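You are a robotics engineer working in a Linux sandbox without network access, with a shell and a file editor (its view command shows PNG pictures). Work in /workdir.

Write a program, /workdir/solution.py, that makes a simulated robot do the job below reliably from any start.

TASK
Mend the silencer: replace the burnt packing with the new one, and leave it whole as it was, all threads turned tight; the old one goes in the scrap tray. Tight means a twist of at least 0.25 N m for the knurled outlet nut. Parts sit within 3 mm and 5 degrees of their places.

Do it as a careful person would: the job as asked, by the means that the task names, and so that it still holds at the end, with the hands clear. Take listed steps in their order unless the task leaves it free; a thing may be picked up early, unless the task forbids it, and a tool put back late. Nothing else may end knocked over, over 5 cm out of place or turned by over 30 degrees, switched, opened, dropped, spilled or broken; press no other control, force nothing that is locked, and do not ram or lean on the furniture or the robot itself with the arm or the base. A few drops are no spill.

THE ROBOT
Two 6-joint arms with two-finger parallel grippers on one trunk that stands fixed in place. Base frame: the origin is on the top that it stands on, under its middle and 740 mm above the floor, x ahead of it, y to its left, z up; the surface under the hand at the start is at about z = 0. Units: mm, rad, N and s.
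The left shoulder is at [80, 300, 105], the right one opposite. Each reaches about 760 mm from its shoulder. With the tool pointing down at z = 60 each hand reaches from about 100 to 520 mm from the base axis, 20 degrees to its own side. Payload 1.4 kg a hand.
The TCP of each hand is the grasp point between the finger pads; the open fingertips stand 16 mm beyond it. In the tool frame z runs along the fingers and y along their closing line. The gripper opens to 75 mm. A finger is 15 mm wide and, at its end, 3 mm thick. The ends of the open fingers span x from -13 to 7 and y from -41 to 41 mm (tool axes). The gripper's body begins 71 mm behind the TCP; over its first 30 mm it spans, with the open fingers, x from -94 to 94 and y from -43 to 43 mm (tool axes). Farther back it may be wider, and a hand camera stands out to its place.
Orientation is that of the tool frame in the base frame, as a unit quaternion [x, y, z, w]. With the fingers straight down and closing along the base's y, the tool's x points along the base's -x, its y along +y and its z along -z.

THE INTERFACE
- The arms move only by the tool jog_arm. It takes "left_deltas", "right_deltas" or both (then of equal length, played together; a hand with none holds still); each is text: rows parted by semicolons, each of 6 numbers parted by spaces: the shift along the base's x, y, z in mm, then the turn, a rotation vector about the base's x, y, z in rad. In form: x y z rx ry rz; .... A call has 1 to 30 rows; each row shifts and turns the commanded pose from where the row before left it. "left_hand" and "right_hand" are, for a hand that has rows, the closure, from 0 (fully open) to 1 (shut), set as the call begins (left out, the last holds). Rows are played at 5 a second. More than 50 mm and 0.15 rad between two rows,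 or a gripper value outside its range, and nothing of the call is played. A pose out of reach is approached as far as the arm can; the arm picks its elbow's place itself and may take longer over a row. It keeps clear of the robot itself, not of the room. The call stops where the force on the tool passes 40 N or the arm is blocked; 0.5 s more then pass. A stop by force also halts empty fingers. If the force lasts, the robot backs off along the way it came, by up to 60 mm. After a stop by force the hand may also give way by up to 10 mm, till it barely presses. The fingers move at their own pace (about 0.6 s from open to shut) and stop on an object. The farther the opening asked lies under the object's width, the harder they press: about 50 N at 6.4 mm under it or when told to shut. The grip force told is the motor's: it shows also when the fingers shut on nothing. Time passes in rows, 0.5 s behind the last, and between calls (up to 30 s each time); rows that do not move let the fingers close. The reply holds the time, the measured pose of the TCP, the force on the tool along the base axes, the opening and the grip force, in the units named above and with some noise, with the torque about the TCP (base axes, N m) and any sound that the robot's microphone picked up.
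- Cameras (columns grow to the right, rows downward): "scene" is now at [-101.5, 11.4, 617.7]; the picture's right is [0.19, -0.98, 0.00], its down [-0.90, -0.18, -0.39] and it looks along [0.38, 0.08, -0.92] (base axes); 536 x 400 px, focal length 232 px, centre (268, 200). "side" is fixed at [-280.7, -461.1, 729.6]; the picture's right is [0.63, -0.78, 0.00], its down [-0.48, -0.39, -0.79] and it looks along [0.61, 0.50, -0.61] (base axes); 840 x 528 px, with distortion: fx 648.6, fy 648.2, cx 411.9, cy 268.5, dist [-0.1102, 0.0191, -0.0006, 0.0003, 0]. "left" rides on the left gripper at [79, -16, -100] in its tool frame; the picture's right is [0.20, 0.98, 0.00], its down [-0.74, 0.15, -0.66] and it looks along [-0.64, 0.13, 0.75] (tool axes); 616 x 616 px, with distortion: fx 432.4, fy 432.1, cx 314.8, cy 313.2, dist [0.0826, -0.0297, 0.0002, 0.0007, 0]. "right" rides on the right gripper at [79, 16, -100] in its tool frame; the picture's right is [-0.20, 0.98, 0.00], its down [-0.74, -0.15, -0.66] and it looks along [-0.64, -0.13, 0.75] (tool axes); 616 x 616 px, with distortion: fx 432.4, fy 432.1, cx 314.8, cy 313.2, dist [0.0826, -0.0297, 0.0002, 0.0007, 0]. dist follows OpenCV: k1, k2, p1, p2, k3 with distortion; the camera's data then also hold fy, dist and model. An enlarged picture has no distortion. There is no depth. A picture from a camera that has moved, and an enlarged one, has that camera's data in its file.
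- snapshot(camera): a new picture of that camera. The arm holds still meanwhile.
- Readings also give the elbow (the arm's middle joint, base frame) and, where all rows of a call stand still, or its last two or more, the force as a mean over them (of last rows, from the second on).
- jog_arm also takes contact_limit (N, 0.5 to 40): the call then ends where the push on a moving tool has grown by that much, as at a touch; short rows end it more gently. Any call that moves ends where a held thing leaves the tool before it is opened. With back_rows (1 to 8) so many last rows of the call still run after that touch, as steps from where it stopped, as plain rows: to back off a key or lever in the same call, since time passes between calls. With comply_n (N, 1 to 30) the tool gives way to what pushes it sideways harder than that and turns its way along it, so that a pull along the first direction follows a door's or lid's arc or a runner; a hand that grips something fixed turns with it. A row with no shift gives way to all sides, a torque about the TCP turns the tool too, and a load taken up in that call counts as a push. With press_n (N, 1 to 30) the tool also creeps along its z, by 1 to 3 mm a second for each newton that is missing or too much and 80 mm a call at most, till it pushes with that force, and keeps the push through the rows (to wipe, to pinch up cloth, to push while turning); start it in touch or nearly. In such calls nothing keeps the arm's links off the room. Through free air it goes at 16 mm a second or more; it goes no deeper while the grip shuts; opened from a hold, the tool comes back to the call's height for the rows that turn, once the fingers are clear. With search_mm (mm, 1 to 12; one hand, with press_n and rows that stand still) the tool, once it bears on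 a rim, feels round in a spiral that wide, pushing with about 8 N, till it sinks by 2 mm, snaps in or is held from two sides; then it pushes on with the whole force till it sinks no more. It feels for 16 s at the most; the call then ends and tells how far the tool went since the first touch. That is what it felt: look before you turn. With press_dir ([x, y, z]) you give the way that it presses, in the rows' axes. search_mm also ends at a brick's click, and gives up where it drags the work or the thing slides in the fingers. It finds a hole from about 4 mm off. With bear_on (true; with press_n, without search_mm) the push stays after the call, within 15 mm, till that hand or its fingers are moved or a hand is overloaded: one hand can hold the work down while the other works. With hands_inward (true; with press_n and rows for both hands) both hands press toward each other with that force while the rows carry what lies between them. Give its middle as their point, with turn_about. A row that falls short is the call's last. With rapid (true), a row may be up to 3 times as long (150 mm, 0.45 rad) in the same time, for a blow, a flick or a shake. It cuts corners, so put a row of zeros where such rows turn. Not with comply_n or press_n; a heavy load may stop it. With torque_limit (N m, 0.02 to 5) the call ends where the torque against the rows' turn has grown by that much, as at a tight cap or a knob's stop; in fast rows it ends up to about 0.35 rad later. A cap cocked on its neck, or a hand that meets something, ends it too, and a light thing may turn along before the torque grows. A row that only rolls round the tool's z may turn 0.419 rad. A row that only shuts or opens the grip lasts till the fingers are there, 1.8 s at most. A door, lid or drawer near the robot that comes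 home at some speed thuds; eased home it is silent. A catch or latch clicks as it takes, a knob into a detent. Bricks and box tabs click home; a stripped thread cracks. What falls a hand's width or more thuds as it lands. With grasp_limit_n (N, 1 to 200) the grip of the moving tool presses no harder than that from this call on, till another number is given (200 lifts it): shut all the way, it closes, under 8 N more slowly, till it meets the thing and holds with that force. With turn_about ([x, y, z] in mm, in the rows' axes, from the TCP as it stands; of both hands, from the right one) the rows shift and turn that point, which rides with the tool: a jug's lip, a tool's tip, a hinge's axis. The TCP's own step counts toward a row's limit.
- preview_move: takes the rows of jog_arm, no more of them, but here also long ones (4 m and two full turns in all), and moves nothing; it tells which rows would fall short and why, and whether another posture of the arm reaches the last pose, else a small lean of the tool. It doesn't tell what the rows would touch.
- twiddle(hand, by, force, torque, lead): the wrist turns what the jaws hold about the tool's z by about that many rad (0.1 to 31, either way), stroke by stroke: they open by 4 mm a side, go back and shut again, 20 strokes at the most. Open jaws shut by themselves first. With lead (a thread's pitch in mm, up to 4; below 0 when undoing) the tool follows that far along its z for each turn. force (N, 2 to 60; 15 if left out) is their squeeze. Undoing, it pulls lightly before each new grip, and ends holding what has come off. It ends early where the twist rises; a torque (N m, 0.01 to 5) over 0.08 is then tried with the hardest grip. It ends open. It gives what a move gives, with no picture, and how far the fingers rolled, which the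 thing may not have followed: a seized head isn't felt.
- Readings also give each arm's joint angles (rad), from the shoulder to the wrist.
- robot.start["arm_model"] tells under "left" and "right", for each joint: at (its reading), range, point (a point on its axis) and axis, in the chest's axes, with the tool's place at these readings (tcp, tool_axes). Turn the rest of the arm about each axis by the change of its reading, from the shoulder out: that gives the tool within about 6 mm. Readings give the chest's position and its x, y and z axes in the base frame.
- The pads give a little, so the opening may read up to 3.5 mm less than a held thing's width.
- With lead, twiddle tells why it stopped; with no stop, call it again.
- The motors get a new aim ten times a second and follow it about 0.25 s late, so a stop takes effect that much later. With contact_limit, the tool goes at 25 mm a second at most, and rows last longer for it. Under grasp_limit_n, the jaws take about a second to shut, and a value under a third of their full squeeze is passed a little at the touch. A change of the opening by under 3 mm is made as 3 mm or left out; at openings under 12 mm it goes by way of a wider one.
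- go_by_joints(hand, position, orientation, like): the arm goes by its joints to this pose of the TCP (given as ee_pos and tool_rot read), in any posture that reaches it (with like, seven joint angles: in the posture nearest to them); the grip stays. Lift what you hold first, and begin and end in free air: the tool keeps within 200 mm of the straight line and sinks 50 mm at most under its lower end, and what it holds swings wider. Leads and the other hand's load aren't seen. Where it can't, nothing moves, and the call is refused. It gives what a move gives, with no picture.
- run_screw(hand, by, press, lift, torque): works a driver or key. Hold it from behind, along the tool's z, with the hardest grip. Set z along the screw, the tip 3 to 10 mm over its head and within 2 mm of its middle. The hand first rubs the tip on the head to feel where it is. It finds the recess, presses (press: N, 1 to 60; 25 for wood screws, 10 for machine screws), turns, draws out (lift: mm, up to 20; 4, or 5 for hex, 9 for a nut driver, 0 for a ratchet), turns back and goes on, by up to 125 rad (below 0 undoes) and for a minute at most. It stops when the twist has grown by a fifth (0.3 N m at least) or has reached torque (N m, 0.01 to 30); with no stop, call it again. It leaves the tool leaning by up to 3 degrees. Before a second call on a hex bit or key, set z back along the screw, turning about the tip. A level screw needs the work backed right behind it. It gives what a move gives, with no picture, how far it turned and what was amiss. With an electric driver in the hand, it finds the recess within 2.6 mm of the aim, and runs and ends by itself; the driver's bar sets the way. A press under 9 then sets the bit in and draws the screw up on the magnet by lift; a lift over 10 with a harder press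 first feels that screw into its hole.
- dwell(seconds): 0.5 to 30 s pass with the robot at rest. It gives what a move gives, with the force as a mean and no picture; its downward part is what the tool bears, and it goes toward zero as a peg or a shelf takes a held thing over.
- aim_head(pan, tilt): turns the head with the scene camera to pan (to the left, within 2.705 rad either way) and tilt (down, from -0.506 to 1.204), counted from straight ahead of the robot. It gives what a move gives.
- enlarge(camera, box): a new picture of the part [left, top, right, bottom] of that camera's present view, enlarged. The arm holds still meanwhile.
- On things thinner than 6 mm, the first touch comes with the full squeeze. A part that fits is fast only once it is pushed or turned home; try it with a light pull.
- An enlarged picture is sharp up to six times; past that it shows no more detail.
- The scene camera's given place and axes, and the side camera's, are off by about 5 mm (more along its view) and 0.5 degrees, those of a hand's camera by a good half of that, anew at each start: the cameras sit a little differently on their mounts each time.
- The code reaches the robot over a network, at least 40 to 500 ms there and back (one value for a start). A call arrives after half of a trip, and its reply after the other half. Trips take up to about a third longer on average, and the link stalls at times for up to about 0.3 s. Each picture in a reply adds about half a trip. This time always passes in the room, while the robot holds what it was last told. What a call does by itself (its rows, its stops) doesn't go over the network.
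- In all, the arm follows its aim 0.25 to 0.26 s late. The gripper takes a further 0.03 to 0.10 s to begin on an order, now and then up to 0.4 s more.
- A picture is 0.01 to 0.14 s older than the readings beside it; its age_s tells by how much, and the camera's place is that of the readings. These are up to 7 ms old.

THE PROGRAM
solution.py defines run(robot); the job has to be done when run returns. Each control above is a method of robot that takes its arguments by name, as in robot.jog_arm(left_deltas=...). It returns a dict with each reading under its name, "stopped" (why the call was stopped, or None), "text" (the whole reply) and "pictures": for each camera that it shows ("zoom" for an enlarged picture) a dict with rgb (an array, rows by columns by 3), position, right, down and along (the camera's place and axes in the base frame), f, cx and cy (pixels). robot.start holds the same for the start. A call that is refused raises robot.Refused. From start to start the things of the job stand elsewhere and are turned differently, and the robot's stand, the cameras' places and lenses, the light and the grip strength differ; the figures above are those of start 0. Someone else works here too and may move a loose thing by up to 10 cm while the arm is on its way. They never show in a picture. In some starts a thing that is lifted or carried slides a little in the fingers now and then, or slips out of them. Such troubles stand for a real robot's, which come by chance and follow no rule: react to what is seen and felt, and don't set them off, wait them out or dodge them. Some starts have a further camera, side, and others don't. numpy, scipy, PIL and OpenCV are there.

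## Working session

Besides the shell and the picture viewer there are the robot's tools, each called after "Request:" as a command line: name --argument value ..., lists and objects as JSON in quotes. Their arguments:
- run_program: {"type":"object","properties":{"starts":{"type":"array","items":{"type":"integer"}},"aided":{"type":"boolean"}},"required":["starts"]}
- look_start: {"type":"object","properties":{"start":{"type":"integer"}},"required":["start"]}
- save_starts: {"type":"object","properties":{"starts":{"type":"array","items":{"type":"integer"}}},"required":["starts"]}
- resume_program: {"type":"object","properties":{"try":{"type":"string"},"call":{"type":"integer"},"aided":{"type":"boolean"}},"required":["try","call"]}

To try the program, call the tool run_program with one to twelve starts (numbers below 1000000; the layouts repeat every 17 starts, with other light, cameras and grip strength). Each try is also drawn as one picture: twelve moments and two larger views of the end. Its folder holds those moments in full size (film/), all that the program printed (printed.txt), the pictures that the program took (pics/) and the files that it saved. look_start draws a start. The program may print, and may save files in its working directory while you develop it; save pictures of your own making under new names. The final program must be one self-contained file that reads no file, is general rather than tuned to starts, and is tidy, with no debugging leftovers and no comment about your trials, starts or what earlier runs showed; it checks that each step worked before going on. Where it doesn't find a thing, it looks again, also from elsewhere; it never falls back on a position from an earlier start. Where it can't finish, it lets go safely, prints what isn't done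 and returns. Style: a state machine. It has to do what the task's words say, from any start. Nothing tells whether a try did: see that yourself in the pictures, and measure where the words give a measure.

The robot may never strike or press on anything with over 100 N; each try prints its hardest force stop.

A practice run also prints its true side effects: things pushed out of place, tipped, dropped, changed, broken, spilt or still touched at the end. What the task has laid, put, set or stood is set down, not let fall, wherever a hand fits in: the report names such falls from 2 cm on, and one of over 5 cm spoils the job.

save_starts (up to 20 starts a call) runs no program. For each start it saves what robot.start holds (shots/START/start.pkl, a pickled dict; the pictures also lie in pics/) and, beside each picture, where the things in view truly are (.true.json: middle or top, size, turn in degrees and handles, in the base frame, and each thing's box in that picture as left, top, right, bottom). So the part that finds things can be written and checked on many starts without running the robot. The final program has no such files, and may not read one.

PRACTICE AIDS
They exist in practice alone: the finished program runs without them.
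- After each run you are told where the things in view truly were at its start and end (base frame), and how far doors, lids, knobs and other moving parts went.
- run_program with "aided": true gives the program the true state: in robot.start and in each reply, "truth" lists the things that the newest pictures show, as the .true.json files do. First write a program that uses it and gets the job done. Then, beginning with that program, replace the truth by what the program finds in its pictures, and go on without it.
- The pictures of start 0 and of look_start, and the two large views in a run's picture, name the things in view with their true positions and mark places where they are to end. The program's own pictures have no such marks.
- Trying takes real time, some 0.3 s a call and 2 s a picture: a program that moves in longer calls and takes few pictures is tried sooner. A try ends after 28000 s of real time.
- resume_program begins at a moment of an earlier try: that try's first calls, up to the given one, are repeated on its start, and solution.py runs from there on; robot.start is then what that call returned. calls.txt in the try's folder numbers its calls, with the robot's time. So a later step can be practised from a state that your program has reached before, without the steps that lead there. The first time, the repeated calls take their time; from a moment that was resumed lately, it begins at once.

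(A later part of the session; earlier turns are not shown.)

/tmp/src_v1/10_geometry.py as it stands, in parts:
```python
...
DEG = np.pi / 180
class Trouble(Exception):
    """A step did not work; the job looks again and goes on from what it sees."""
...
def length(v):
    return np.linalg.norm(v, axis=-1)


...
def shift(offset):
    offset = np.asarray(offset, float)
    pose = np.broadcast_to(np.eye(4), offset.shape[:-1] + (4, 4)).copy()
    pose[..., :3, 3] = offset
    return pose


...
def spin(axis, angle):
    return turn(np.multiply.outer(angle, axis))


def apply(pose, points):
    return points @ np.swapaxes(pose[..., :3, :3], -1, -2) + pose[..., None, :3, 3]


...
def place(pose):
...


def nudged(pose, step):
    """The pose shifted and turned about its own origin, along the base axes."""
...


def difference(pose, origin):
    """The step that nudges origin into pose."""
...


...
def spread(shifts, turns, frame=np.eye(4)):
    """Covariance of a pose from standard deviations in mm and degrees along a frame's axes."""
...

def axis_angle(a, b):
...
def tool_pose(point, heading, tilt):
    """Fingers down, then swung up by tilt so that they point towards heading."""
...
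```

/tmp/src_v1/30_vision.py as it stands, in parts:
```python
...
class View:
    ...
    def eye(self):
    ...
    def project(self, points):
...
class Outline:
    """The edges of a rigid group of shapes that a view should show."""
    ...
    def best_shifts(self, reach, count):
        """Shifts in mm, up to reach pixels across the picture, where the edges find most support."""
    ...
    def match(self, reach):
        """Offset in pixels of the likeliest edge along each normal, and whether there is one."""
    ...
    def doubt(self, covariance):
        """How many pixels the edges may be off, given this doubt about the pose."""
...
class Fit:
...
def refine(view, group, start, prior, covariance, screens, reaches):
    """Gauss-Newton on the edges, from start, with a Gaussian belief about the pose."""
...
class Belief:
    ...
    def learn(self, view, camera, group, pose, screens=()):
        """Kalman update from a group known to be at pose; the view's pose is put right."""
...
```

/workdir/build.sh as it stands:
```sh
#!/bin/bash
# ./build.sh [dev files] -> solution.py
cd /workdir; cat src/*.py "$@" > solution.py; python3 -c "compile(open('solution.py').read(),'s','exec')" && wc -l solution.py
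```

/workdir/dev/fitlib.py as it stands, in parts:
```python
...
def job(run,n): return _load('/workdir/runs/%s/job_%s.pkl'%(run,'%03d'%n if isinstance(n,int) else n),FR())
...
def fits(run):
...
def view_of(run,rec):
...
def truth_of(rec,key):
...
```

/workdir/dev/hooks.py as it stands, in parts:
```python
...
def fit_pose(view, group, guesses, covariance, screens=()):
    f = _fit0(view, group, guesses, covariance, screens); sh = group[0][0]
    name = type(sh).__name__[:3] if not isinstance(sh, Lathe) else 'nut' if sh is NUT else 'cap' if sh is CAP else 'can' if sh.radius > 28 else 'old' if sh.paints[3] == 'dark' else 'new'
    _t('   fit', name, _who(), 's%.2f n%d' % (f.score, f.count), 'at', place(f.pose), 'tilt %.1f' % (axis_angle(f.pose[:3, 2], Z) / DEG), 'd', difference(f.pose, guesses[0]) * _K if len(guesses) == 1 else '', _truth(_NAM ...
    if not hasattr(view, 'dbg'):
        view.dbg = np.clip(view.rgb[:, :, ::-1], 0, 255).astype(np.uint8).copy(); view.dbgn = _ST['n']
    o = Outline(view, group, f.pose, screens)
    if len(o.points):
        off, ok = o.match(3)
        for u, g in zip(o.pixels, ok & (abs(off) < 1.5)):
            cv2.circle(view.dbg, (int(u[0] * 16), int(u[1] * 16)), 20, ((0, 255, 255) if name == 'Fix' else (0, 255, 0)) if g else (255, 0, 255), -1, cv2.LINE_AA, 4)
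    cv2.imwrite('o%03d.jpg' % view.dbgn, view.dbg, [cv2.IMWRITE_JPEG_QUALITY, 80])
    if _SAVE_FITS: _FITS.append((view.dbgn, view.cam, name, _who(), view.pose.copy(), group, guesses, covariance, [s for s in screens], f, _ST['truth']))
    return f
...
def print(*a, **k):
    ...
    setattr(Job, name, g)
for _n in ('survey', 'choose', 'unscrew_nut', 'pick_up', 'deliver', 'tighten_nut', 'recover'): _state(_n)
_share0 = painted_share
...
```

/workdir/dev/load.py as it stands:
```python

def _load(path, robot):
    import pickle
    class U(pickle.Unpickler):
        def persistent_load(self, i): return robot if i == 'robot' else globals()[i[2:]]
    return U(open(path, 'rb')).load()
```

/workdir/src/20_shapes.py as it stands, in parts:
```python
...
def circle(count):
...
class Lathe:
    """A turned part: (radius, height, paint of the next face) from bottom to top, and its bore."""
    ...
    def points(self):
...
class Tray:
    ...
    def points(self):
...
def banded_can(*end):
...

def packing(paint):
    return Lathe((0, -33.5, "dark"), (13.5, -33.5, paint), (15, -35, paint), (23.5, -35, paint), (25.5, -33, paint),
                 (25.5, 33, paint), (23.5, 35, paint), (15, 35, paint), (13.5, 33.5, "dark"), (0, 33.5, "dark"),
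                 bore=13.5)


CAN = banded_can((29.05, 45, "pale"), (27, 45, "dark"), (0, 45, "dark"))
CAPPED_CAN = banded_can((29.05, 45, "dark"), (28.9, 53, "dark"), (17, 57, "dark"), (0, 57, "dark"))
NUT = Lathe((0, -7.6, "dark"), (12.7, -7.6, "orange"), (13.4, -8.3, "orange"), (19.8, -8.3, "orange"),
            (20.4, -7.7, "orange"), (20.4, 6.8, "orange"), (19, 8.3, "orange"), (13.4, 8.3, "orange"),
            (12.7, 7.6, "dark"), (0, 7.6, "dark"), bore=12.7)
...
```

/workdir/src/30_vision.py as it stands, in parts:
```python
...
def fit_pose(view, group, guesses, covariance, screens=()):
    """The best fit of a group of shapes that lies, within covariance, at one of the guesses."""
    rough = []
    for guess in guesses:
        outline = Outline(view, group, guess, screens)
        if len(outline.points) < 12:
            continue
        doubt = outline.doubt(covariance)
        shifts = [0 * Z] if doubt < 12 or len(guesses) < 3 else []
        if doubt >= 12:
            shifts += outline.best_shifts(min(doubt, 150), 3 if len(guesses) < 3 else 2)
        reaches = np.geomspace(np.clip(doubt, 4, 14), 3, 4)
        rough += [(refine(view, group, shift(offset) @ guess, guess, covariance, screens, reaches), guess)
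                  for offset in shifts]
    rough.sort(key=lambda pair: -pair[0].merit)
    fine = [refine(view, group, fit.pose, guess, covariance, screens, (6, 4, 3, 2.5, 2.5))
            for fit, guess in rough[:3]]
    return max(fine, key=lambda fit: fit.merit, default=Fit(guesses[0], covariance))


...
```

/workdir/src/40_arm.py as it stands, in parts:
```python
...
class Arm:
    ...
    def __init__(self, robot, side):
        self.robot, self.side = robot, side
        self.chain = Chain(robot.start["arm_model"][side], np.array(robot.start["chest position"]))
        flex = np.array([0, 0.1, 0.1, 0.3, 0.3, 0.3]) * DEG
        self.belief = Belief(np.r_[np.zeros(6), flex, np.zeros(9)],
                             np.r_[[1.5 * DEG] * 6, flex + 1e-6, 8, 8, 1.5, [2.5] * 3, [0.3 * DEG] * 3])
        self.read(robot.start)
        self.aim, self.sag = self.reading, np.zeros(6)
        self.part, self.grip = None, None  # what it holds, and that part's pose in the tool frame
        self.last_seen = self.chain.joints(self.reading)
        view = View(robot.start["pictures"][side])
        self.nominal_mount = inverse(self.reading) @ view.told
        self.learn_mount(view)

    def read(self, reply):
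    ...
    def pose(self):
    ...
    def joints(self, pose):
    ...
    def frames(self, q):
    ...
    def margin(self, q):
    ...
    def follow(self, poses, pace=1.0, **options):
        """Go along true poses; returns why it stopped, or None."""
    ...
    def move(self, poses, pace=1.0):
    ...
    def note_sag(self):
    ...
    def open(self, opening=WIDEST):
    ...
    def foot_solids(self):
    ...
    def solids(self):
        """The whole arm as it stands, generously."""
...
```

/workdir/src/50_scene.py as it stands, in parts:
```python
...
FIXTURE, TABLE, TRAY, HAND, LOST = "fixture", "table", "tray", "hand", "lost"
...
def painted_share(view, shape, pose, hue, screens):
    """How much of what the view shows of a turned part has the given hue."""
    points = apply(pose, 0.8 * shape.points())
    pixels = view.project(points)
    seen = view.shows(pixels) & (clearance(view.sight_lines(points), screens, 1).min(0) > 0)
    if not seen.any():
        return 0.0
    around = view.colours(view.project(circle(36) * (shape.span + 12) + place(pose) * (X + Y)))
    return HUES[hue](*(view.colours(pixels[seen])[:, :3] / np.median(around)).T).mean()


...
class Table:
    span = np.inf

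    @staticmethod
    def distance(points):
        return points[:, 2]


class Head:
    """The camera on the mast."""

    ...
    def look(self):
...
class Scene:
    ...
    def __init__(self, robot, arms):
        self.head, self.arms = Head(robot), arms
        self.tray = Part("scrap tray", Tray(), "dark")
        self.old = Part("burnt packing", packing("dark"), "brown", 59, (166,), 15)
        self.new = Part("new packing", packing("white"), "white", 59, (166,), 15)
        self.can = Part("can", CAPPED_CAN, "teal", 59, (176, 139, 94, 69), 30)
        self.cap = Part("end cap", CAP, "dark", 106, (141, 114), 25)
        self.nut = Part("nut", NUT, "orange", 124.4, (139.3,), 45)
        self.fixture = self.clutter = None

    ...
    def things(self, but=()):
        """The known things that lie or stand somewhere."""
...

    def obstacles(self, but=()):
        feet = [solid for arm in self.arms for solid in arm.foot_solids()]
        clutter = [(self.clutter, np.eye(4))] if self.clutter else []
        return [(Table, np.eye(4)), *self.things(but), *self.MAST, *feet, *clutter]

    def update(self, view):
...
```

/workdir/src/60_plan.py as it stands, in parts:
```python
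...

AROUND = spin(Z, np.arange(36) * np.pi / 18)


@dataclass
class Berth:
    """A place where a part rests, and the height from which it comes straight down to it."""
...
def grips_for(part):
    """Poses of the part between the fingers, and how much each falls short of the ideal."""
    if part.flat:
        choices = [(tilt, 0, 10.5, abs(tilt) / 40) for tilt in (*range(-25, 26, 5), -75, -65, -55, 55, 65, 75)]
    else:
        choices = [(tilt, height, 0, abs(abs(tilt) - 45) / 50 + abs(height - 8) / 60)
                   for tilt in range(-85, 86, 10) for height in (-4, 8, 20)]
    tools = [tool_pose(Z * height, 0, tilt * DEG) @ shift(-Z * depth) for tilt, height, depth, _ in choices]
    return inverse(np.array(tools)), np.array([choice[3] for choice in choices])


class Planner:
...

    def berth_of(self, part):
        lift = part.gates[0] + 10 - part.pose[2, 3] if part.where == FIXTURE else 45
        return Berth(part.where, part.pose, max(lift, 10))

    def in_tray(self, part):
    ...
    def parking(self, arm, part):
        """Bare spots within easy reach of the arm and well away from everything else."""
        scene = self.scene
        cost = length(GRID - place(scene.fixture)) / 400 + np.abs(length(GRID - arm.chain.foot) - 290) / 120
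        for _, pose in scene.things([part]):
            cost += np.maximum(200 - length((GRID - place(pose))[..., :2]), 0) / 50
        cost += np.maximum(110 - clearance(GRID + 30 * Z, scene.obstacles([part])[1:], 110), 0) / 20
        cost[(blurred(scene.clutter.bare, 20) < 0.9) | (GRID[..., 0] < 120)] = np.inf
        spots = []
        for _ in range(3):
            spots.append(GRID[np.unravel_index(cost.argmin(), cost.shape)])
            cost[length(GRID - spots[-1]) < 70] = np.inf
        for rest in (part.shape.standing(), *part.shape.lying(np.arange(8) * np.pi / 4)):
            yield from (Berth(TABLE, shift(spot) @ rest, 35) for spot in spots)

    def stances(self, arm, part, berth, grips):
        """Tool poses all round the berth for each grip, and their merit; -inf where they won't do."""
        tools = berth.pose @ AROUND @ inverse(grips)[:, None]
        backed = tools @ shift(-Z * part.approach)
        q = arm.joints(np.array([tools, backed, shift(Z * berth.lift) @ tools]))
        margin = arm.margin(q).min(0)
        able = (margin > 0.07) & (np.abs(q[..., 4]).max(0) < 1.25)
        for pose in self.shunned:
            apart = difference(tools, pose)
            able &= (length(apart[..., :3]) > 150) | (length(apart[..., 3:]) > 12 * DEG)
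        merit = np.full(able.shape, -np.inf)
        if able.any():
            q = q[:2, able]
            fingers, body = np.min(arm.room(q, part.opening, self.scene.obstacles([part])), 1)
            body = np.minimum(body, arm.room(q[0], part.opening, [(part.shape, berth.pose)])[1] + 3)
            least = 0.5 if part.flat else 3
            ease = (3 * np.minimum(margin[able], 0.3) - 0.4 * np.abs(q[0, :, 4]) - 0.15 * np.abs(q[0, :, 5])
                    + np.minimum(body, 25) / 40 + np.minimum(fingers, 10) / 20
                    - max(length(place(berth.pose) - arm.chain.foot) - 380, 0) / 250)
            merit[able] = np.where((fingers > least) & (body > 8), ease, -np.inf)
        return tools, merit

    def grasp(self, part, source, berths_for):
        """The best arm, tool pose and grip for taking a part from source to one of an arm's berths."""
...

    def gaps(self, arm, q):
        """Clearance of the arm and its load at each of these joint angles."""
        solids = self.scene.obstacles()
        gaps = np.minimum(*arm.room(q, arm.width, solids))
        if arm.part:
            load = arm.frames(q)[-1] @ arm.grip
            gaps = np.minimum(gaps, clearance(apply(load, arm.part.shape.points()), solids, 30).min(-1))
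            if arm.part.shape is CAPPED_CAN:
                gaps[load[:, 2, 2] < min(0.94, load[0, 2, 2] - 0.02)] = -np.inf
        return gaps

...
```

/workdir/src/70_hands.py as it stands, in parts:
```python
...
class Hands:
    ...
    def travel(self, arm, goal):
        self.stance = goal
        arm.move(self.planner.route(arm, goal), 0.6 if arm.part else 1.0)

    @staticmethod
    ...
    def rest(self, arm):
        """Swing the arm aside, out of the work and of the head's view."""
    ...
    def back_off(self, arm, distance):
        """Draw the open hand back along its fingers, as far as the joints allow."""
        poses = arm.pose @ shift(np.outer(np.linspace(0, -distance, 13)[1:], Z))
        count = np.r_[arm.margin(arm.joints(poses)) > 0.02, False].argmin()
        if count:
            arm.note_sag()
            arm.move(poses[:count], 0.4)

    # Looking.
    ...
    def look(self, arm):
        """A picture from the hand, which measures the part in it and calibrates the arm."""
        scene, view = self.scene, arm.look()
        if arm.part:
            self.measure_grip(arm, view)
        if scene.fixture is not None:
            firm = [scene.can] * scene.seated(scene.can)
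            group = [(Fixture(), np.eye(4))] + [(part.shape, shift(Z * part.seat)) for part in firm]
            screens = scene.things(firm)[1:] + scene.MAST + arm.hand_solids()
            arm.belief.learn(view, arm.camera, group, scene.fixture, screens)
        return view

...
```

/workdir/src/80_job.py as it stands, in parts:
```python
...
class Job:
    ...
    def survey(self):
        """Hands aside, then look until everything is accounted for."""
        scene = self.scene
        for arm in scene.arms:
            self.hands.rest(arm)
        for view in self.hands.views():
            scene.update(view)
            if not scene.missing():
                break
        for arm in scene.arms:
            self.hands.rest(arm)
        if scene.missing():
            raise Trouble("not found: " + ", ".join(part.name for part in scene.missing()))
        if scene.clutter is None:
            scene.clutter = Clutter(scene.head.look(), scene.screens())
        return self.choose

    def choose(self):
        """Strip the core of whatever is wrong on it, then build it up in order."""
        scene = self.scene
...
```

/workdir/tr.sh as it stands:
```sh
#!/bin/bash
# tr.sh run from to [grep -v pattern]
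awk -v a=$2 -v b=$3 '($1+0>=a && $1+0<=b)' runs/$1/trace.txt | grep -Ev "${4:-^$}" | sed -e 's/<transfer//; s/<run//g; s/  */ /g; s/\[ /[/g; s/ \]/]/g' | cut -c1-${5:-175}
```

```bash
cd /workdir && ls runs/022_start11/job* runs/022_start3/job* | tr '\n' ' ' | sed 's/runs\/022_//g' | cut -c1-600; echo; ./tr.sh 022_start11 322 329 "share" 170; ./tr.sh 022_start10 432 447 "share|fit Fix" 190; grep "==" runs/022_start3/trace.txt | head -20 | cut -c1-120
```

```text
start11/job_008.pkl start11/job_109.pkl start11/job_142.pkl start11/job_176.pkl start11/job_231.pkl start11/job_295.pkl start11/job_328.pkl start11/job_333.pkl start11/job_338.pkl start11/job_343.pkl start11/job_348.pkl start11/job_353.pkl start11/job_358.pkl start11/job_363.pkl start11/job_368.pkl start11/job_373.pkl start11/job_378.pkl start11/job_383.pkl start11/job_388.pkl start11/job_393.pkl start11/job_398.pkl start11/job_403.pkl start11/job_408.pkl start11/job_413.pkl start11/job_418.pkl start11/job_423.pkl start11/job_428.pkl start3/job_008.pkl start3/job_104.pkl start3/job_138.pkl sta

322 561.1 fit Fix look<sight<let_go s0.00 n0 at [242.3 -3.7 0.] tilt 0.0 d [0. 0. 0. 0. 0. 0.] 
322 561.1 fit nut sight<let_go<put s0.81 n80 at [302.7 455.9 4.7] tilt 0.8 d [-1.1 0.3 1.1 1. -0.4 -0.4] nut[311, 455, 9]/0
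322 561.1 == survey nut table 
323 564.3 l travel<rest<survey n9 d [-129.6 34.6 187.3] p [178.9 487.1 226.3] lag [-1.2 -1.4 0.8 0.1 -0.1 0.1] F [0.8 -0.3 -0.9] Tz -0.01 w 59.0 
325 564.3 fit Tra recognise<confirm<keep_track s0.92 n64 at [254.1 257.4 -0.7] tilt 0.4 d [1.6 0.2 -0.5 0.4 -0.8 -0.8] tray[250, 260, 18]/0
326 564.3 fit old recognise<confirm<keep_track s0.64 n78 at [261.4 255.3 34.6] tilt 0.4 d [-0.1 -0. -0.3 0.3 -0.2 0.] burnt[257, 258, 39]/0
327 564.3 fit nut recognise<confirm<keep_track s0.81 n80 at [314.3 451.9 7.5] tilt 0.8 d [11.6 -4. 2.8 0.2 -1.1 -0.] nut[311, 455, 9]/0
328 564.3 fit can recognise<check_cap<update s0.92 n169 at [241.7 -3.3 60.7] tilt 0.2 d [-1.7 0.7 1.9 0.3 -0.1 0.] can[240, 0, 59]/0 cap[240, 0, 106]/0
328 564.3 fit cap check_cap<update<survey s0.97 n40 at [241.6 -3.7 107.8] tilt 0.7 d [-0. -0.3 0.1 -0.1 -0.6 -0.] cap[240, 0, 106]/0
328 564.3 == choose nut table [('bur', 'tra'), ('new', 'fix'), ('can', 'fix'), ('nut', 'tab')]
328 564.3 == pick_up nut fixture 
328 564.3 == Setback: no hand has room to take the nut.
328 564.3 == recover nut table 
328 564.3 == survey nut table 
432 694.5 fit Tra recognise<confirm<keep_track s0.98 n64 at [309.6 262.1 -1.7] tilt 0.2 d [0.6 0.4 -1.1 0.3 -0. -0.] tray[300, 260, 18]/0
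433 694.5 fit old recognise<confirm<keep_track s0.59 n78 at [315.1 257.6 34.] tilt 0.3 d [-0.3 -0.2 -0.8 -0.1 0.2 -0.] burnt[307, 256, 39]/0
434 694.5 fit old recognise<find<keep_track s0.64 n78 at [316.1 258.2 34.8] tilt 0.2 d burnt[307, 256, 39]/0
435 694.5 fit nut recognise<confirm<keep_track s0.79 n80 at [300.9 466.5 7.8] tilt 0.9 d [1.7 2.1 1.6 0.1 -0.5 -0.] nut[294, 466, 9]/0
436 694.5 fit can recognise<check_cap<update s0.87 n173 at [297.9 1.4 60.8] tilt 0.1 d [-0.9 0.1 1.9 0.3 -0.2 0.] can[290, 1, 59]/0 cap[290, 0, 106]/0
436 694.5 fit cap check_cap<update<survey s0.97 n40 at [298. 1. 108.] tilt 0.7 d [0.2 -0.3 0.2 -0.1 -0.6 -0.] cap[290, 0, 106]/0
436 694.5 == choose can fixture [('bur', 'tra'), ('new', 'fix'), ('can', 'fix'), ('nut', 'tab')]
436 694.5 == pick_up nut fixture 
438 699.8 l open<reach_for<pick_up n1 d [0. 0. 0.] c0.22 p [178.7 486.1 228.1] lag [-2.3 -0.9 -0.6 -0. 0.1 -0.2] F [-1.2 -0.5 0.] Tz 0.00 w 59.7 
439 702.1 l travel<reach_for<pick_up n8 d [116.7 -22.4 -171.4] p [297.3 465.4 54.6] lag [-0.6 -1.2 -2.5 -0.3 0.4 -0.1] F [0.1 0. 0.9] Tz -0.03 w 59.7 
440 702.1 fit nut sight<reach_for<pick_up s0.07 n80 at [307.6 480.5 7.] tilt 0.8 d [8.4 16.1 0.8 0.1 -0.1 0.] nut[321, 514, 9]/0
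440 702.1 == Setback: the nut is not where it was.
440 702.1 == recover nut table 
441 703.5 l open<recover n1 d [0. 0. 0.] c0.00 p [296.7 465.2 52.5] lag [0. -1. -0.5 0.1 -0.1 -0.1] F [-0.4 -1.1 -0.4] Tz -0.01 w 74.9 
442 705.5 l back_off<recover n7 d [1. -1. 70.] p [296.5 464. 120.] lag [1.1 -0.8 2. 0.3 -0.4 -0.1] F [0.2 0.7 -0.5] Tz 0.01 w 74.9 
442 705.5 == survey nut table 
443 707.8 l travel<rest<survey n8 d [-115.1 22.1 103.5] p [179.2 484.8 229.5] lag [-0.3 -0.9 0.1 -0. -0.2 -0.3] F [1.1 0.5 -0.4] Tz 0.06 w 74.9 
445 707.8 fit Tra recognise<confirm<keep_track s0.98 n64 at [309.6 262. -1.6] tilt 0.2 d [0.5 0.4 -1. 0.3 -0. -0.] tray[300, 260, 18]/0
446 707.8 fit old recognise<confirm<keep_track s0.64 n78 at [316.1 258.2 34.7] tilt 0.3 d [0. 0. -0.1 0.2 -0.2 0.] burnt[307, 256, 39]/0
447 707.8 fit nut recognise<find<keep_track s0.80 n80 at [326.4 514. 8.5] tilt 0.7 d nut[321, 514, 9]/0
  1   1.5 == survey  None 
  8   8.4 == choose  None [('bur', 'fix'), ('new', 'tab'), ('can', 'fix'), ('nut', 'fix')]
  8   8.4 == unscrew_nut nut table 
 88 224.4 == deliver nut table 
 98 244.9 == survey nut table 
104 249.5 == choose nut table [('bur', 'fix'), ('new', 'tab'), ('can', 'fix'), ('nut', 'tab')]
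104 249.5 == pick_up can table 
121 278.6 == deliver can table 
131 297.6 == survey can table 
138 300.5 == choose can table [('bur', 'fix'), ('new', 'tab'), ('can', 'tab'), ('nut', 'tab')]
138 300.5 == pick_up burnt packing tray 
155 331.6 == deliver burnt packing tray 
166 349.8 == survey burnt packing tray 
174 354.4 == choose burnt packing tray [('bur', 'tra'), ('new', 'tab'), ('can', 'tab'), ('nut', 'tab')]
174 354.4 == pick_up new packing fixture 
190 380.4 == deliver new packing fixture 
208 415.3 == survey new packing fixture 
215 421.0 == choose new packing fixture [('bur', 'tra'), ('new', 'fix'), ('can', 'tab'), ('nut', 'tab')]
215 421.0 == pick_up can fixture 
230 443.2 == deliver can fixture 
```

```bash
cd /workdir && cat > /tmp/a.py <<'E'
exec(open('/workdir/dev/fitlib.py').read())
print(glob.glob('runs/022_start3/job_2*'))
for run,n in (('022_start3',276),('022_start11',295)):
    J=job(run,n); nut=J.scene.nut; print(place(nut.pose),axis_angle(nut.pose[:3,2],Z)/DEG,len(J.planner.shunned))
    J.part,J.goal=nut,FIXTURE
    for z in (None,7.5,8.3):
        if z: nut.pose[2,3]=z
        c=J.planner.grasp(nut,J.planner.berth_of(nut),J.berths); print(z,c and (c[0].side,axis_angle(c[1][:3,2],-Z)/DEG))
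ims=[]
def crop(run,name,who,k,half=130,z=None):
    F=fits(run); R=[r for r in F if r[2]==name and who in r[3]]; r=R[k]
    G=[(packing('dark'),np.eye(4))]
    v=view_of(run,r); f=fit_pose(v,G,r[6],r[7],r[8]); print(run,r[0],name,r[3],round(f.score,2),f.count,truth_of(r,'burnt'))
    c=v.project(place(f.pose)).astype(int); x0,y0=np.clip(c-half,0,v.size-2*half)
    s=600/(2*half)
    im=np.clip(255*(v.rgb[:,:,::-1]/255)**.6,0,255).astype(np.uint8)
    im=cv2.resize(im[y0:y0+2*half,x0:x0+2*half],(600,600),interpolation=cv2.INTER_CUBIC)
    o=Outline(v,G,f.pose,r[8]); off,ok=o.match(3)
    for u,g in zip(o.pixels,ok&(abs(off)<1.5)): cv2.circle(im,(int((u[0]-x0+.5)*s),int((u[1]-y0+.5)*s)),2,(0,255,0) if g else (255,0,255),-1)
    ims.append(im)
crop('022_start4','old','reach_for',1,150)
crop('022_start10','old','measure_grip',1,190)
crop('022_start10','old','confirm',1,130)
cv2.imwrite('view/a.png',np.hstack(ims))
E
python3 /tmp/a.py
```

```text
['runs/022_start3/job_292.pkl', 'runs/022_start3/job_276.pkl', 'runs/022_start3/job_286.pkl', 'runs/022_start3/job_297.pkl', 'runs/022_start3/job_281.pkl', 'runs/022_start3/job_215.pkl']
[ 453.02 -252.43    5.78] 0.38587651130829603 0
None None
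7.5 ('right', np.float64(10.234173614153095))
8.3 ('right', np.float64(15.232605613046049))
[303.39 457.69   6.2 ] 0.6574460514397923 1
None None
7.5 ('left', np.float64(10.323676858286676))
8.3 ('left', np.float64(15.31824858811386))
022_start4 148 old sight<reach_for<pick_up 0.78 86 {'name': 'burnt packing', 'centre': [289.0, -100.0, 59.0], 'size': [51.0, 51.0, 70.0], 'yaw': -91.0, 'tilt': 0, 'foot_top_z': [24.0, 94.0]}
022_start10 174 old measure_grip<look<lift 0.76 66 {'name': 'burnt packing', 'centre': [291.0, -2.0, 176.0], 'size': [51.0, 51.0, 70.0], 'yaw': -87.0, 'tilt': 0, 'foot_top_z': [140.0, 211.0]}
022_start10 326 old recognise<confirm<keep_track 0.59 64 {'name': 'burnt packing', 'centre': [307.0, 256.0, 39.0], 'size': [51.0, 51.0, 70.0], 'yaw': -27.0, 'tilt': 0, 'foot_top_z': [4.0, 74.0]}
```

View /workdir/view/a.png

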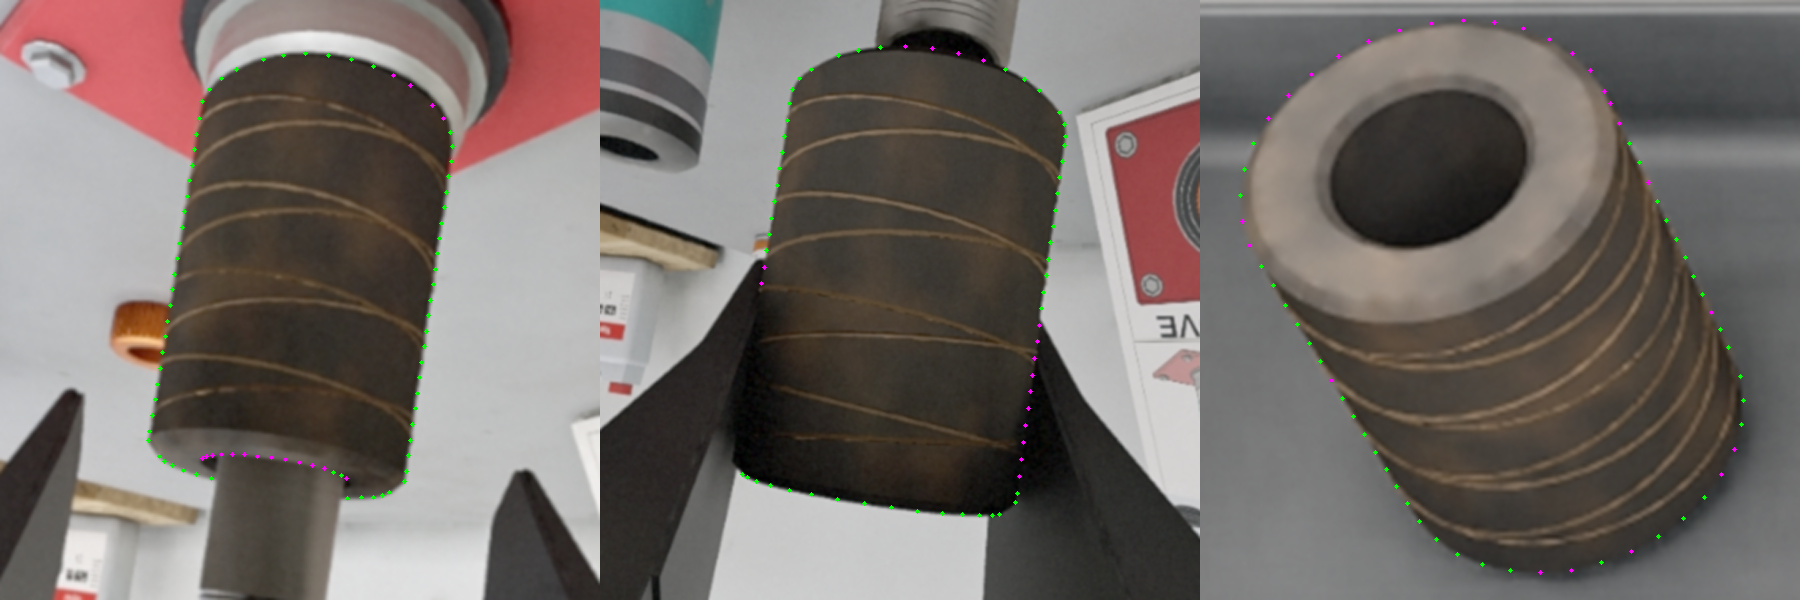

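```bash
cd /workdir && python3 - <<'E'
p='src/20_shapes.py'; s=open(p).read()
a=s.index("def packing(paint)"); b=s.index("CAN = banded_can(")
s=s[:a]+'''def packing(side, end):
    return Lathe((0, -33.5, "dark"), (13.5, -33.5, end), (15, -35, end), (23.5, -35, end), (25.5, -33, side),
                 (25.5, 33, end), (23.5, 35, end), (15, 35, end), (13.5, 33.5, "dark"), (0, 33.5, "dark"), bore=13.5)


'''+s[b:]
open(p,'w').write(s)
p='src/50_scene.py'; s=open(p).read()
s=s.replace('packing("dark")','packing("dark", "pale")').replace('packing("white")','packing("white", "white")')
s=s.replace("points = apply(pose, 0.8 * shape.points())","points = apply(pose, shape.points() * [0.8, 0.8, 0.3])")
open(p,'w').write(s)
p='dev/hooks.py'; s=open(p).read()
s=s.replace("sh.paints[3] == 'dark'","sh.paints[4] == 'dark'")
open(p,'w').write(s)
E
cat > /tmp/a.py <<'E'
exec(open('/workdir/dev/fitlib.py').read())
from collections import defaultdict
S=defaultdict(list)
for run in ('022_start4','022_start10','022_start3','022_start11'):
  F=fits(run)
  for r in F:
    if r[2] not in('old','can','nut','new') or len(r[6])>1: continue
    G=[({'nut':NUT,'can':CAPPED_CAN,'old':packing('dark','pale'),'new':packing('white','white')}[r[2]],np.eye(4))]
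    k=(r[2],r[3].split('<')[0]+'<'+r[3].split('<')[1][:7])
    if sum(1 for x in S[k] if x[3]==run)>=5 or r[9].score<0.5 or (r[2]!='old' and 'recog' not in r[3]): continue
    v=view_of(run,r); f=fit_pose(v,G,r[6],r[7],r[8]); S[k].append((r[9].score,f.score,f.count,run,painted_share(v,G[0][0],f.pose,{'nut':'orange','can':'teal','old':'brown','new':'white'}[r[2]],r[8])))
for k,v in S.items():
  if v:
    a=np.array([(x[0],x[1],x[2],x[4]) for x in v]); print(k,len(a),'old',a[:,0].mean().round(2),'new',a[:,1].mean().round(2),'min',a[:,1].min().round(2),'n',a[:,2].min(),'share',a[:,3].min().round(2))
E
python3 /tmp/a.py; nproc
cat > /tmp/b.py <<'E'
exec(open('/workdir/dev/fitlib.py').read())
from multiprocessing import Pool
cv2.setNumThreads(1)
cases=[]
for run in ('022_start4','022_start10','022_start3','022_start11','022_start8','022_start1','021_start0'):
    F=fits(run); R=[r for r in F if r[2]=='Fix' and 'look' in r[3] and r[9].count>100]
    for r in R:
        if np.sqrt(r[7][0,0])>8:
            v=view_of(run,r); p=r[9].pose
            for _ in range(6): f=fit_pose(v,r[5],[p],spread(4,2),r[8]); p=f.pose
            print(run,r[0],round(f.score,2),difference(p,r[6][0])*[1,1,1,57,57,57])
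            if f.score>.6: cases.append((v,r,p))
def fp(view,group,guess,cov,screens,sched,nshift):
    o=Outline(view,group,guess,screens)
    if len(o.points)<12: return Fit(guess,cov)
    sh=[0*Z,*o.best_shifts(min(o.doubt(cov),150),nshift)]
    rough=sorted((refine(view,group,shift(s)@guess,guess,cov,screens,sched) for s in sh),key=lambda f:-f.merit)
    return max((refine(view,group,f.pose,guess,cov,screens,(6,4,3,2.5,2.5)) for f in rough[:3]),key=lambda f:f.merit)
STR={'A':(np.geomspace(14,3,4),3),'B':(np.geomspace(20,3,7),3),'C':(np.geomspace(30,3,8),3),'D':(np.geomspace(45,3,10),3),'E':(np.geomspace(30,3,8),6)}
def one(a):
    i,seed=a; v,r,p=cases[i]; rng=np.random.default_rng(seed); d=1.6*rng.multivariate_normal(np.zeros(6),r[7]); g=nudged(p,-d)
    out=[]
    for k,(s,n) in STR.items():
        t=time.time(); f=fp(v,r[5],g,r[7],r[8],s,n); out.append((length(place(f.pose)-place(p))<3 and f.score>.6, f.score>.5 and length(place(f.pose)-place(p))>=4,time.time()-t))
    return out
with Pool() as P: R=np.array(P.map(one,[(i,100*i+s) for i in range(len(cases)) for s in range(8)]),float)
print(dict(zip(STR,R.mean(0).round(2).tolist())))
E
OMP_NUM_THREADS=1 timeout 570 python3 /tmp/b.py
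```

```text
('new', 'recognise<confirm') 14 old 0.9 new 0.95 min 0.86 n 92.0 share 0.86
('nut', 'recognise<confirm') 20 old 0.81 new 0.93 min 0.87 n 82.0 share 0.9
('can', 'recognise<check_c') 20 old 0.83 new 0.83 min 0.73 n 153.0 share 0.29
('can', 'recognise<confirm') 14 old 0.8 new 0.8 min 0.74 n 162.0 share 0.29
('old', 'sight<reach_f') 12 old 0.69 new 0.83 min 0.62 n 98.0 share 0.44
('old', 'measure_grip<look') 20 old 0.66 new 0.65 min 0.55 n 75.0 share 0.77
('old', 'sight<let_go') 4 old 0.83 new 0.93 min 0.83 n 100.0 share 0.88
('old', 'recognise<confirm') 20 old 0.63 new 0.9 min 0.85 n 102.0 share 0.53
2
022_start4 11 0.8 [-4.82 11.04 -5.55  1.45  1.76  1.31]
022_start10 11 0.89 [-17.12   9.17  -7.27   1.37   2.83  -0.82]
022_start10 128 0.89 [-10.2    0.34  -3.95   0.18   0.96  -2.33]
022_start3 11 0.89 [ -3.   -12.6   -5.69  -2.48   1.34   0.89]
022_start11 11 0.87 [-6.65 -5.15 -1.8  -0.61  0.05 -0.62]
022_start11 113 0.88 [ -1.8   -8.19 -12.55  -1.79   2.27  -2.59]
022_start8 11 0.88 [-4.13 -3.33 -4.11 -1.35  0.89  2.62]
022_start8 119 0.93 [ 2.87 49.25 38.25  6.6  -6.1  -2.36]
022_start1 11 0.81 [-8.8  13.17 -6.65  0.83  1.89  2.51]
021_start0 11 0.81 [15.51 -6.94 -3.54  0.78 -2.63 -1.46]
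021_start0 13 0.78 [14.85 -5.81 -3.04  0.98 -2.66 -1.16]
021_start0 15 0.8 [13.62 -6.06 -3.11  0.93 -2.68 -1.18]
021_start0 23 0.4 [ 3.58 -6.25 -2.56  0.39  1.46 -0.04]
021_start0 30 0.74 [13.93 -5.59 -4.2   0.8  -2.42 -1.72]
021_start0 112 0.88 [2.44 6.02 3.18 1.08 0.27 0.33]
{'A': [0.59, 0.01, 0.38], 'B': [0.74, 0.02, 0.51], 'C': [0.83, 0.01, 0.56], 'D': [0.87, 0.0, 0.66], 'E': [0.86, 0.01, 0.82]}
```

```bash
cd /workdir && python3 - <<'E'
def sub(p,a,b):
    s=open(p).read(); assert s.count(a)==1,(p,a,s.count(a)); open(p,'w').write(s.replace(a,b))
sub('src/30_vision.py','''    rough = []
    for guess in guesses:
''','''    rough, thorough = [], len(guesses) < 3
    for guess in guesses:
''')
sub('src/30_vision.py','''        shifts = [0 * Z] if doubt < 12 or len(guesses) < 3 else []
        if doubt >= 12:
            shifts += outline.best_shifts(min(doubt, 150), 3 if len(guesses) < 3 else 2)
        reaches = np.geomspace(np.clip(doubt, 4, 14), 3, 4)
        rough += [(refine(view, group, shift(offset) @ guess, guess, covariance, screens, reaches), guess)
                  for offset in shifts]
''','''        shifts = [0 * Z] if doubt < 12 or thorough else []
        if doubt >= 12:
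            shifts += outline.best_shifts(min(doubt, 150), 3 if thorough else 2)
        schedules = [np.geomspace(np.clip(doubt, 4, 14), 3, 4)]
        if thorough and doubt > 45:
            schedules.append(np.geomspace(45, 3, 10))
        rough += [(refine(view, group, shift(offset) @ guess, guess, covariance, screens, reaches), guess)
                  for offset in shifts for reaches in schedules]
''')
sub('src/40_arm.py',"np.r_[[1.5 * DEG] * 6,","np.r_[[2 * DEG] * 6,")
sub('src/40_arm.py',"        self.last_seen = self.chain.joints(self.reading)\n","        self.last_seen = self.chain.joints(self.reading)\n        self.sightings = 0  # of the fixture, by its camera\n")
sub('src/50_scene.py','''    def obstacles(self, but=()):
        feet = [solid for arm in self.arms for solid in arm.foot_solids()]
        clutter = [(self.clutter, np.eye(4))] if self.clutter else []
        return [(Table, np.eye(4)), *self.things(but), *self.MAST, *feet, *clutter]
''','''    def obstacles(self, arm, but=()):
        """What this arm must keep clear of, the table first."""
        other = [solid for other in self.arms if other is not arm for solid in other.solids()]
        clutter = [(self.clutter, np.eye(4))] if self.clutter else []
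        return [(Table, np.eye(4)), *self.things(but), *self.MAST, *arm.foot_solids(), *other, *clutter]
''')
p='src/60_plan.py'
sub(p,"scene.obstacles([part])[1:]","scene.obstacles(arm, [part])[1:]")
sub(p,"self.scene.obstacles([part])), 1)","self.scene.obstacles(arm, [part])), 1)")
sub(p,"solids = self.scene.obstacles()","solids = self.scene.obstacles(arm)")
sub(p,'''    def berth_of(self, part):
        lift = part.gates[0] + 10 - part.pose[2, 3] if part.where == FIXTURE else 45
        return Berth(part.where, part.pose, max(lift, 10))
''','''    @staticmethod
    def berth_of(part):
        if part.where == FIXTURE:
            return Berth(FIXTURE, part.pose, max(part.gates[0] + 10 - part.pose[2, 3], 10))
        sunk = max(-apply(part.pose, part.shape.points())[:, 2].min(), 0)
        return Berth(part.where, shift(Z * sunk) @ part.pose, 45)
''')
sub(p,'''        choices = [(tilt, height, 0, abs(abs(tilt) - 45) / 50 + abs(height - 8) / 60)
                   for tilt in range(-85, 86, 10) for height in (-4, 8, 20)]
''','''        tilts = {tilt: abs(abs(tilt) - 45) / 50 + max(30 - abs(tilt - END_ON), 0) / 50 for tilt in range(-85, 86, 10)}
        choices = [(tilt, height, 0, cost + abs(height - 8) / 60)
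                   for tilt, cost in tilts.items() for height in (-4, 8, 20)]
''')
sub(p,'''AROUND = spin(Z, np.arange(36) * np.pi / 18)
''','''AROUND = spin(Z, np.arange(36) * np.pi / 18)
END_ON = -38  # the tilt of a grip, in degrees, at which the hand's camera sees the part end on
''')
sub(p,'''    def gaps(self, arm, q):
''','''    def vantages(self, arm):
        """Different tool poses, high over the table, from which the hand's camera sees the fixture."""
        aims = apply(arm.nominal_mount, np.outer([230, 280, 330], [0, -0.2, 1]))
        tools = shift(place(self.scene.fixture) + 60 * Z) @ AROUND @ tool_pose(0 * Z, 0, np.arange(8) * 0.1)[:, None]
        q = arm.joints(tools.reshape(-1, 1, 4, 4) @ shift(-aims)).reshape(-1, 6)
        q = q[arm.margin(q) > 0.15]
        q = q[(arm.frames(q)[-1][:, 2, 3] > 175) & (self.gaps(arm, q) > 29)]
        while len(q):
            nearest = q[length(q - arm.joints(arm.pose)).argmin()]
            q = q[length(q - nearest) > 0.6]
            yield arm.frames(nearest)[-1]

    def gaps(self, arm, q):
''')
p='src/70_hands.py'
sub(p,'''        self.stance = goal
        arm.move(self.planner.route(arm, goal), 0.6 if arm.part else 1.0)
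''','''        """Go to goal by a clear way; where the arm is stopped, go back the way it came."""
        self.stance = goal
        route = self.planner.route(arm, goal)
        stop = arm.follow(route, 0.6 if arm.part else 1.0)
        if stop:
            here = length(arm.joints(route) - arm.joints(arm.pose)).argmin()
            arm.follow(route[max(here - 1, 0)::-1][:12], 0.5)
            raise Trouble(f"the {arm.side} arm stopped: {stop}")
''')
sub(p,'''        """Draw the open hand back along its fingers, as far as the joints allow."""
        poses = arm.pose @ shift(np.outer(np.linspace(0, -distance, 13)[1:], Z))
        count = np.r_[arm.margin(arm.joints(poses)) > 0.02, False].argmin()
        if count:
            arm.note_sag()
            arm.move(poses[:count], 0.4)
''','''        """Draw the open hand back along its fingers, as far as the joints and the room allow."""
        poses = arm.pose @ shift(np.outer(np.linspace(0, -distance, 13), Z))
        q = arm.joints(poses)
        _, room = arm.room(np.nan_to_num(q), arm.width, self.scene.obstacles(arm))
        count = np.r_[((arm.margin(q) > 0.02) & (room > min(room[0] - 2, 4)))[1:], False].argmin()
        if count:
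            arm.note_sag()
            arm.follow(poses[1:count + 1], 0.4)
''')
sub(p,"            arm.belief.learn(view, arm.camera, group, scene.fixture, screens)\n","            arm.sightings += arm.belief.learn(view, arm.camera, group, scene.fixture, screens)\n")
p='src/80_job.py'
sub(p,'''        return self.choose

    def choose(self):
''','''        return self.calibrate

    def calibrate(self):
        """Let each hand see the fixture from a safe distance before it comes near anything."""
        for arm in self.scene.arms:
            for vantage in self.planner.vantages(arm):
                if arm.sightings >= 2:
                    break
                self.hands.travel(arm, vantage)
                self.hands.look(arm)
            self.hands.rest(arm)
        if not all(arm.sightings for arm in self.scene.arms):
            raise Trouble("a hand's camera does not see the fixture")
        return self.choose

    def choose(self):
''')
sub('dev/hooks.py',"('survey', 'choose',","('survey', 'calibrate', 'choose',")
E
cat > /tmp/a.py <<'E'
exec(open('/workdir/dev/fitlib.py').read())
for run in ('021_start0','022_start1','022_start3','022_start4','022_start8','022_start10'):
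    J=job(run,8)
    for a in J.scene.arms:
        t=time.time();V=list(J.planner.vantages(a)); print(run,a.side,len(V),round(time.time()-t,2),[(place(v).astype(int).tolist(),int(length(place(v@a.nominal_mount)-place(J.scene.fixture)-60*Z))) for v in V[:3]], a.joints(V[0]) if V else '')
E
python3 /tmp/a.py
```

```text
021_start0 left 6 0.04 [([186, 160, 187], 336), ([186, 90, 182], 285), ([237, 101, 182], 285)] [-0.69 -0.52  1.73  1.53  0.32  0.64]
021_start0 right 6 0.04 [([184, -161, 186], 336), ([184, -91, 182], 285), ([236, -102, 182], 285)] [ 0.69 -0.52  1.73  1.53 -0.31 -0.64]
022_start1 left 4 0.03 [([244, 3, 187], 336), ([302, 9, 187], 336), ([191, -22, 187], 336)] [-0.97  0.04  1.32  1.32  0.2   0.38]
022_start1 right 2 0.03 [([205, -212, 183], 285), ([192, -179, 183], 285)] [ 0.53 -0.46  1.69  1.61 -0.05 -0.16]
022_start3 left 6 0.04 [([224, 66, 187], 336), ([168, 50, 187], 336), ([282, 62, 187], 336)] [-0.86 -0.16  1.5   1.41  0.32  0.65]
022_start3 right 2 0.03 [([179, -180, 183], 285), ([155, -154, 183], 285)] [ 0.77 -0.46  1.69  1.62 -0.08 -0.26]
022_start4 left 6 0.04 [([241, 59, 188], 336), ([299, 65, 188], 336), ([196, 22, 204], 336)] [-0.85 -0.12  1.47  1.35  0.25  0.49]
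022_start4 right 3 0.03 [([227, -181, 184], 285), ([195, -140, 184], 285), ([135, -169, 188], 336)] [ 0.6  -0.32  1.6   1.59 -0.13 -0.43]
022_start8 left 4 0.03 [([214, 194, 187], 336), ([226, 125, 183], 285), ([193, 84, 183], 285)] [-0.44 -0.51  1.72  1.55  0.34  0.71]
022_start8 right 6 0.04 [([240, -117, 187], 336), ([298, -123, 187], 336), ([240, -47, 182], 285)] [ 0.69 -0.26  1.58  1.43 -0.32 -0.65]
022_start10 left 6 0.04 [([225, 151, 187], 336), ([281, 167, 187], 336), ([237, 82, 183], 285)] [-0.63 -0.41  1.68  1.45  0.27  0.53]
022_start10 right 6 0.04 [([225, -150, 187], 336), ([281, -166, 187], 336), ([237, -81, 182], 285)] [ 0.63 -0.4   1.68  1.44 -0.27 -0.53]
```

```bash
cd /workdir && python3 - <<'E'
def sub(p,a,b):
    s=open(p).read(); assert s.count(a)==1,(p,a,s.count(a)); open(p,'w').write(s.replace(a,b))
p='src/80_job.py'
sub(p,"        return self.calibrate\n","        return self.choose if all(arm.sightings for arm in scene.arms) else self.calibrate\n")
E
cat > dev/sub.py <<'E'
def sub(p,a,b):
    p='/workdir/'+p; s=open(p).read(); assert s.count(a)==1,(p,a,s.count(a)); open(p,'w').write(s.replace(a,b))
E
./build.sh dev/hooks.py
```

```text
1895 solution.py
```

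Request:
run_program --starts '[8]' --aided true

```text
start 8: the program ran to its end; ended at 1152 s after 752 calls; force stops 0; side effects: none; picture: runs/023_start8/film.png
truly, at the start (base frame, mm): new packing middle [251.0, -120.0, 25.0], turned 8.0 degrees; silencer can middle [290.0, 50.0, 59.0], turned -90.0 degrees; silencer end cap middle [290.0, 50.0, 106.0], turned -90.0 degrees; knurled outlet nut middle [290.0, 50.0, 124.0], turned -90.0 degrees; scrap tray top [300.0, 310.0, 4.0], turned -90.0 degrees; scrap tray middle [300.0, 310.0, 18.0], turned -90.0 degrees; leaflet middle [575.0, 235.0, 133.0], turned -104.0 degrees; anti-seize tin middle [710.0, -530.0, 35.0], turned -67.0 degrees
truly, at the end (base frame, mm): new packing middle [290.0, 51.0, 59.0], turned 70.0 degrees; silencer can middle [290.0, 51.0, 59.0], turned -91.0 degrees; silencer end cap middle [290.0, 51.0, 106.0], turned -85.0 degrees; knurled outlet nut middle [290.0, 50.0, 124.0], turned -77.0 degrees; burnt packing middle [309.0, 309.0, 39.0], turned -10.0 degrees; scrap tray top [300.0, 310.0, 4.0], turned -90.0 degrees; scrap tray middle [300.0, 310.0, 18.0], turned -90.0 degrees
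@124 Setback: the can is not where it was.
@292 Setback: the right arm stopped: stopped in row 4 (right hand): the arm was blocked; the commanded pose is now 
@331 Setback: the right arm stopped: stopped in row 5 (right hand): the arm was blocked; the commanded pose is now 
@354 Setback: the can is not where it was.
@415 Setback: the right arm stopped: stopped in row 4 (right hand): the arm was blocked; the commanded pose is now 
@453 Setback: the right arm stopped: stopped in row 5 (right hand): the arm was blocked; the commanded pose is now 
@558 Setback: the right arm stopped: stopped in row 8 (right hand): the arm was blocked; the commanded pose is now 
@560 Setback: the right arm stopped: stopped in row 23 (right hand): the arm was blocked; the commanded pose is now
@752 The silencer is mended.
```

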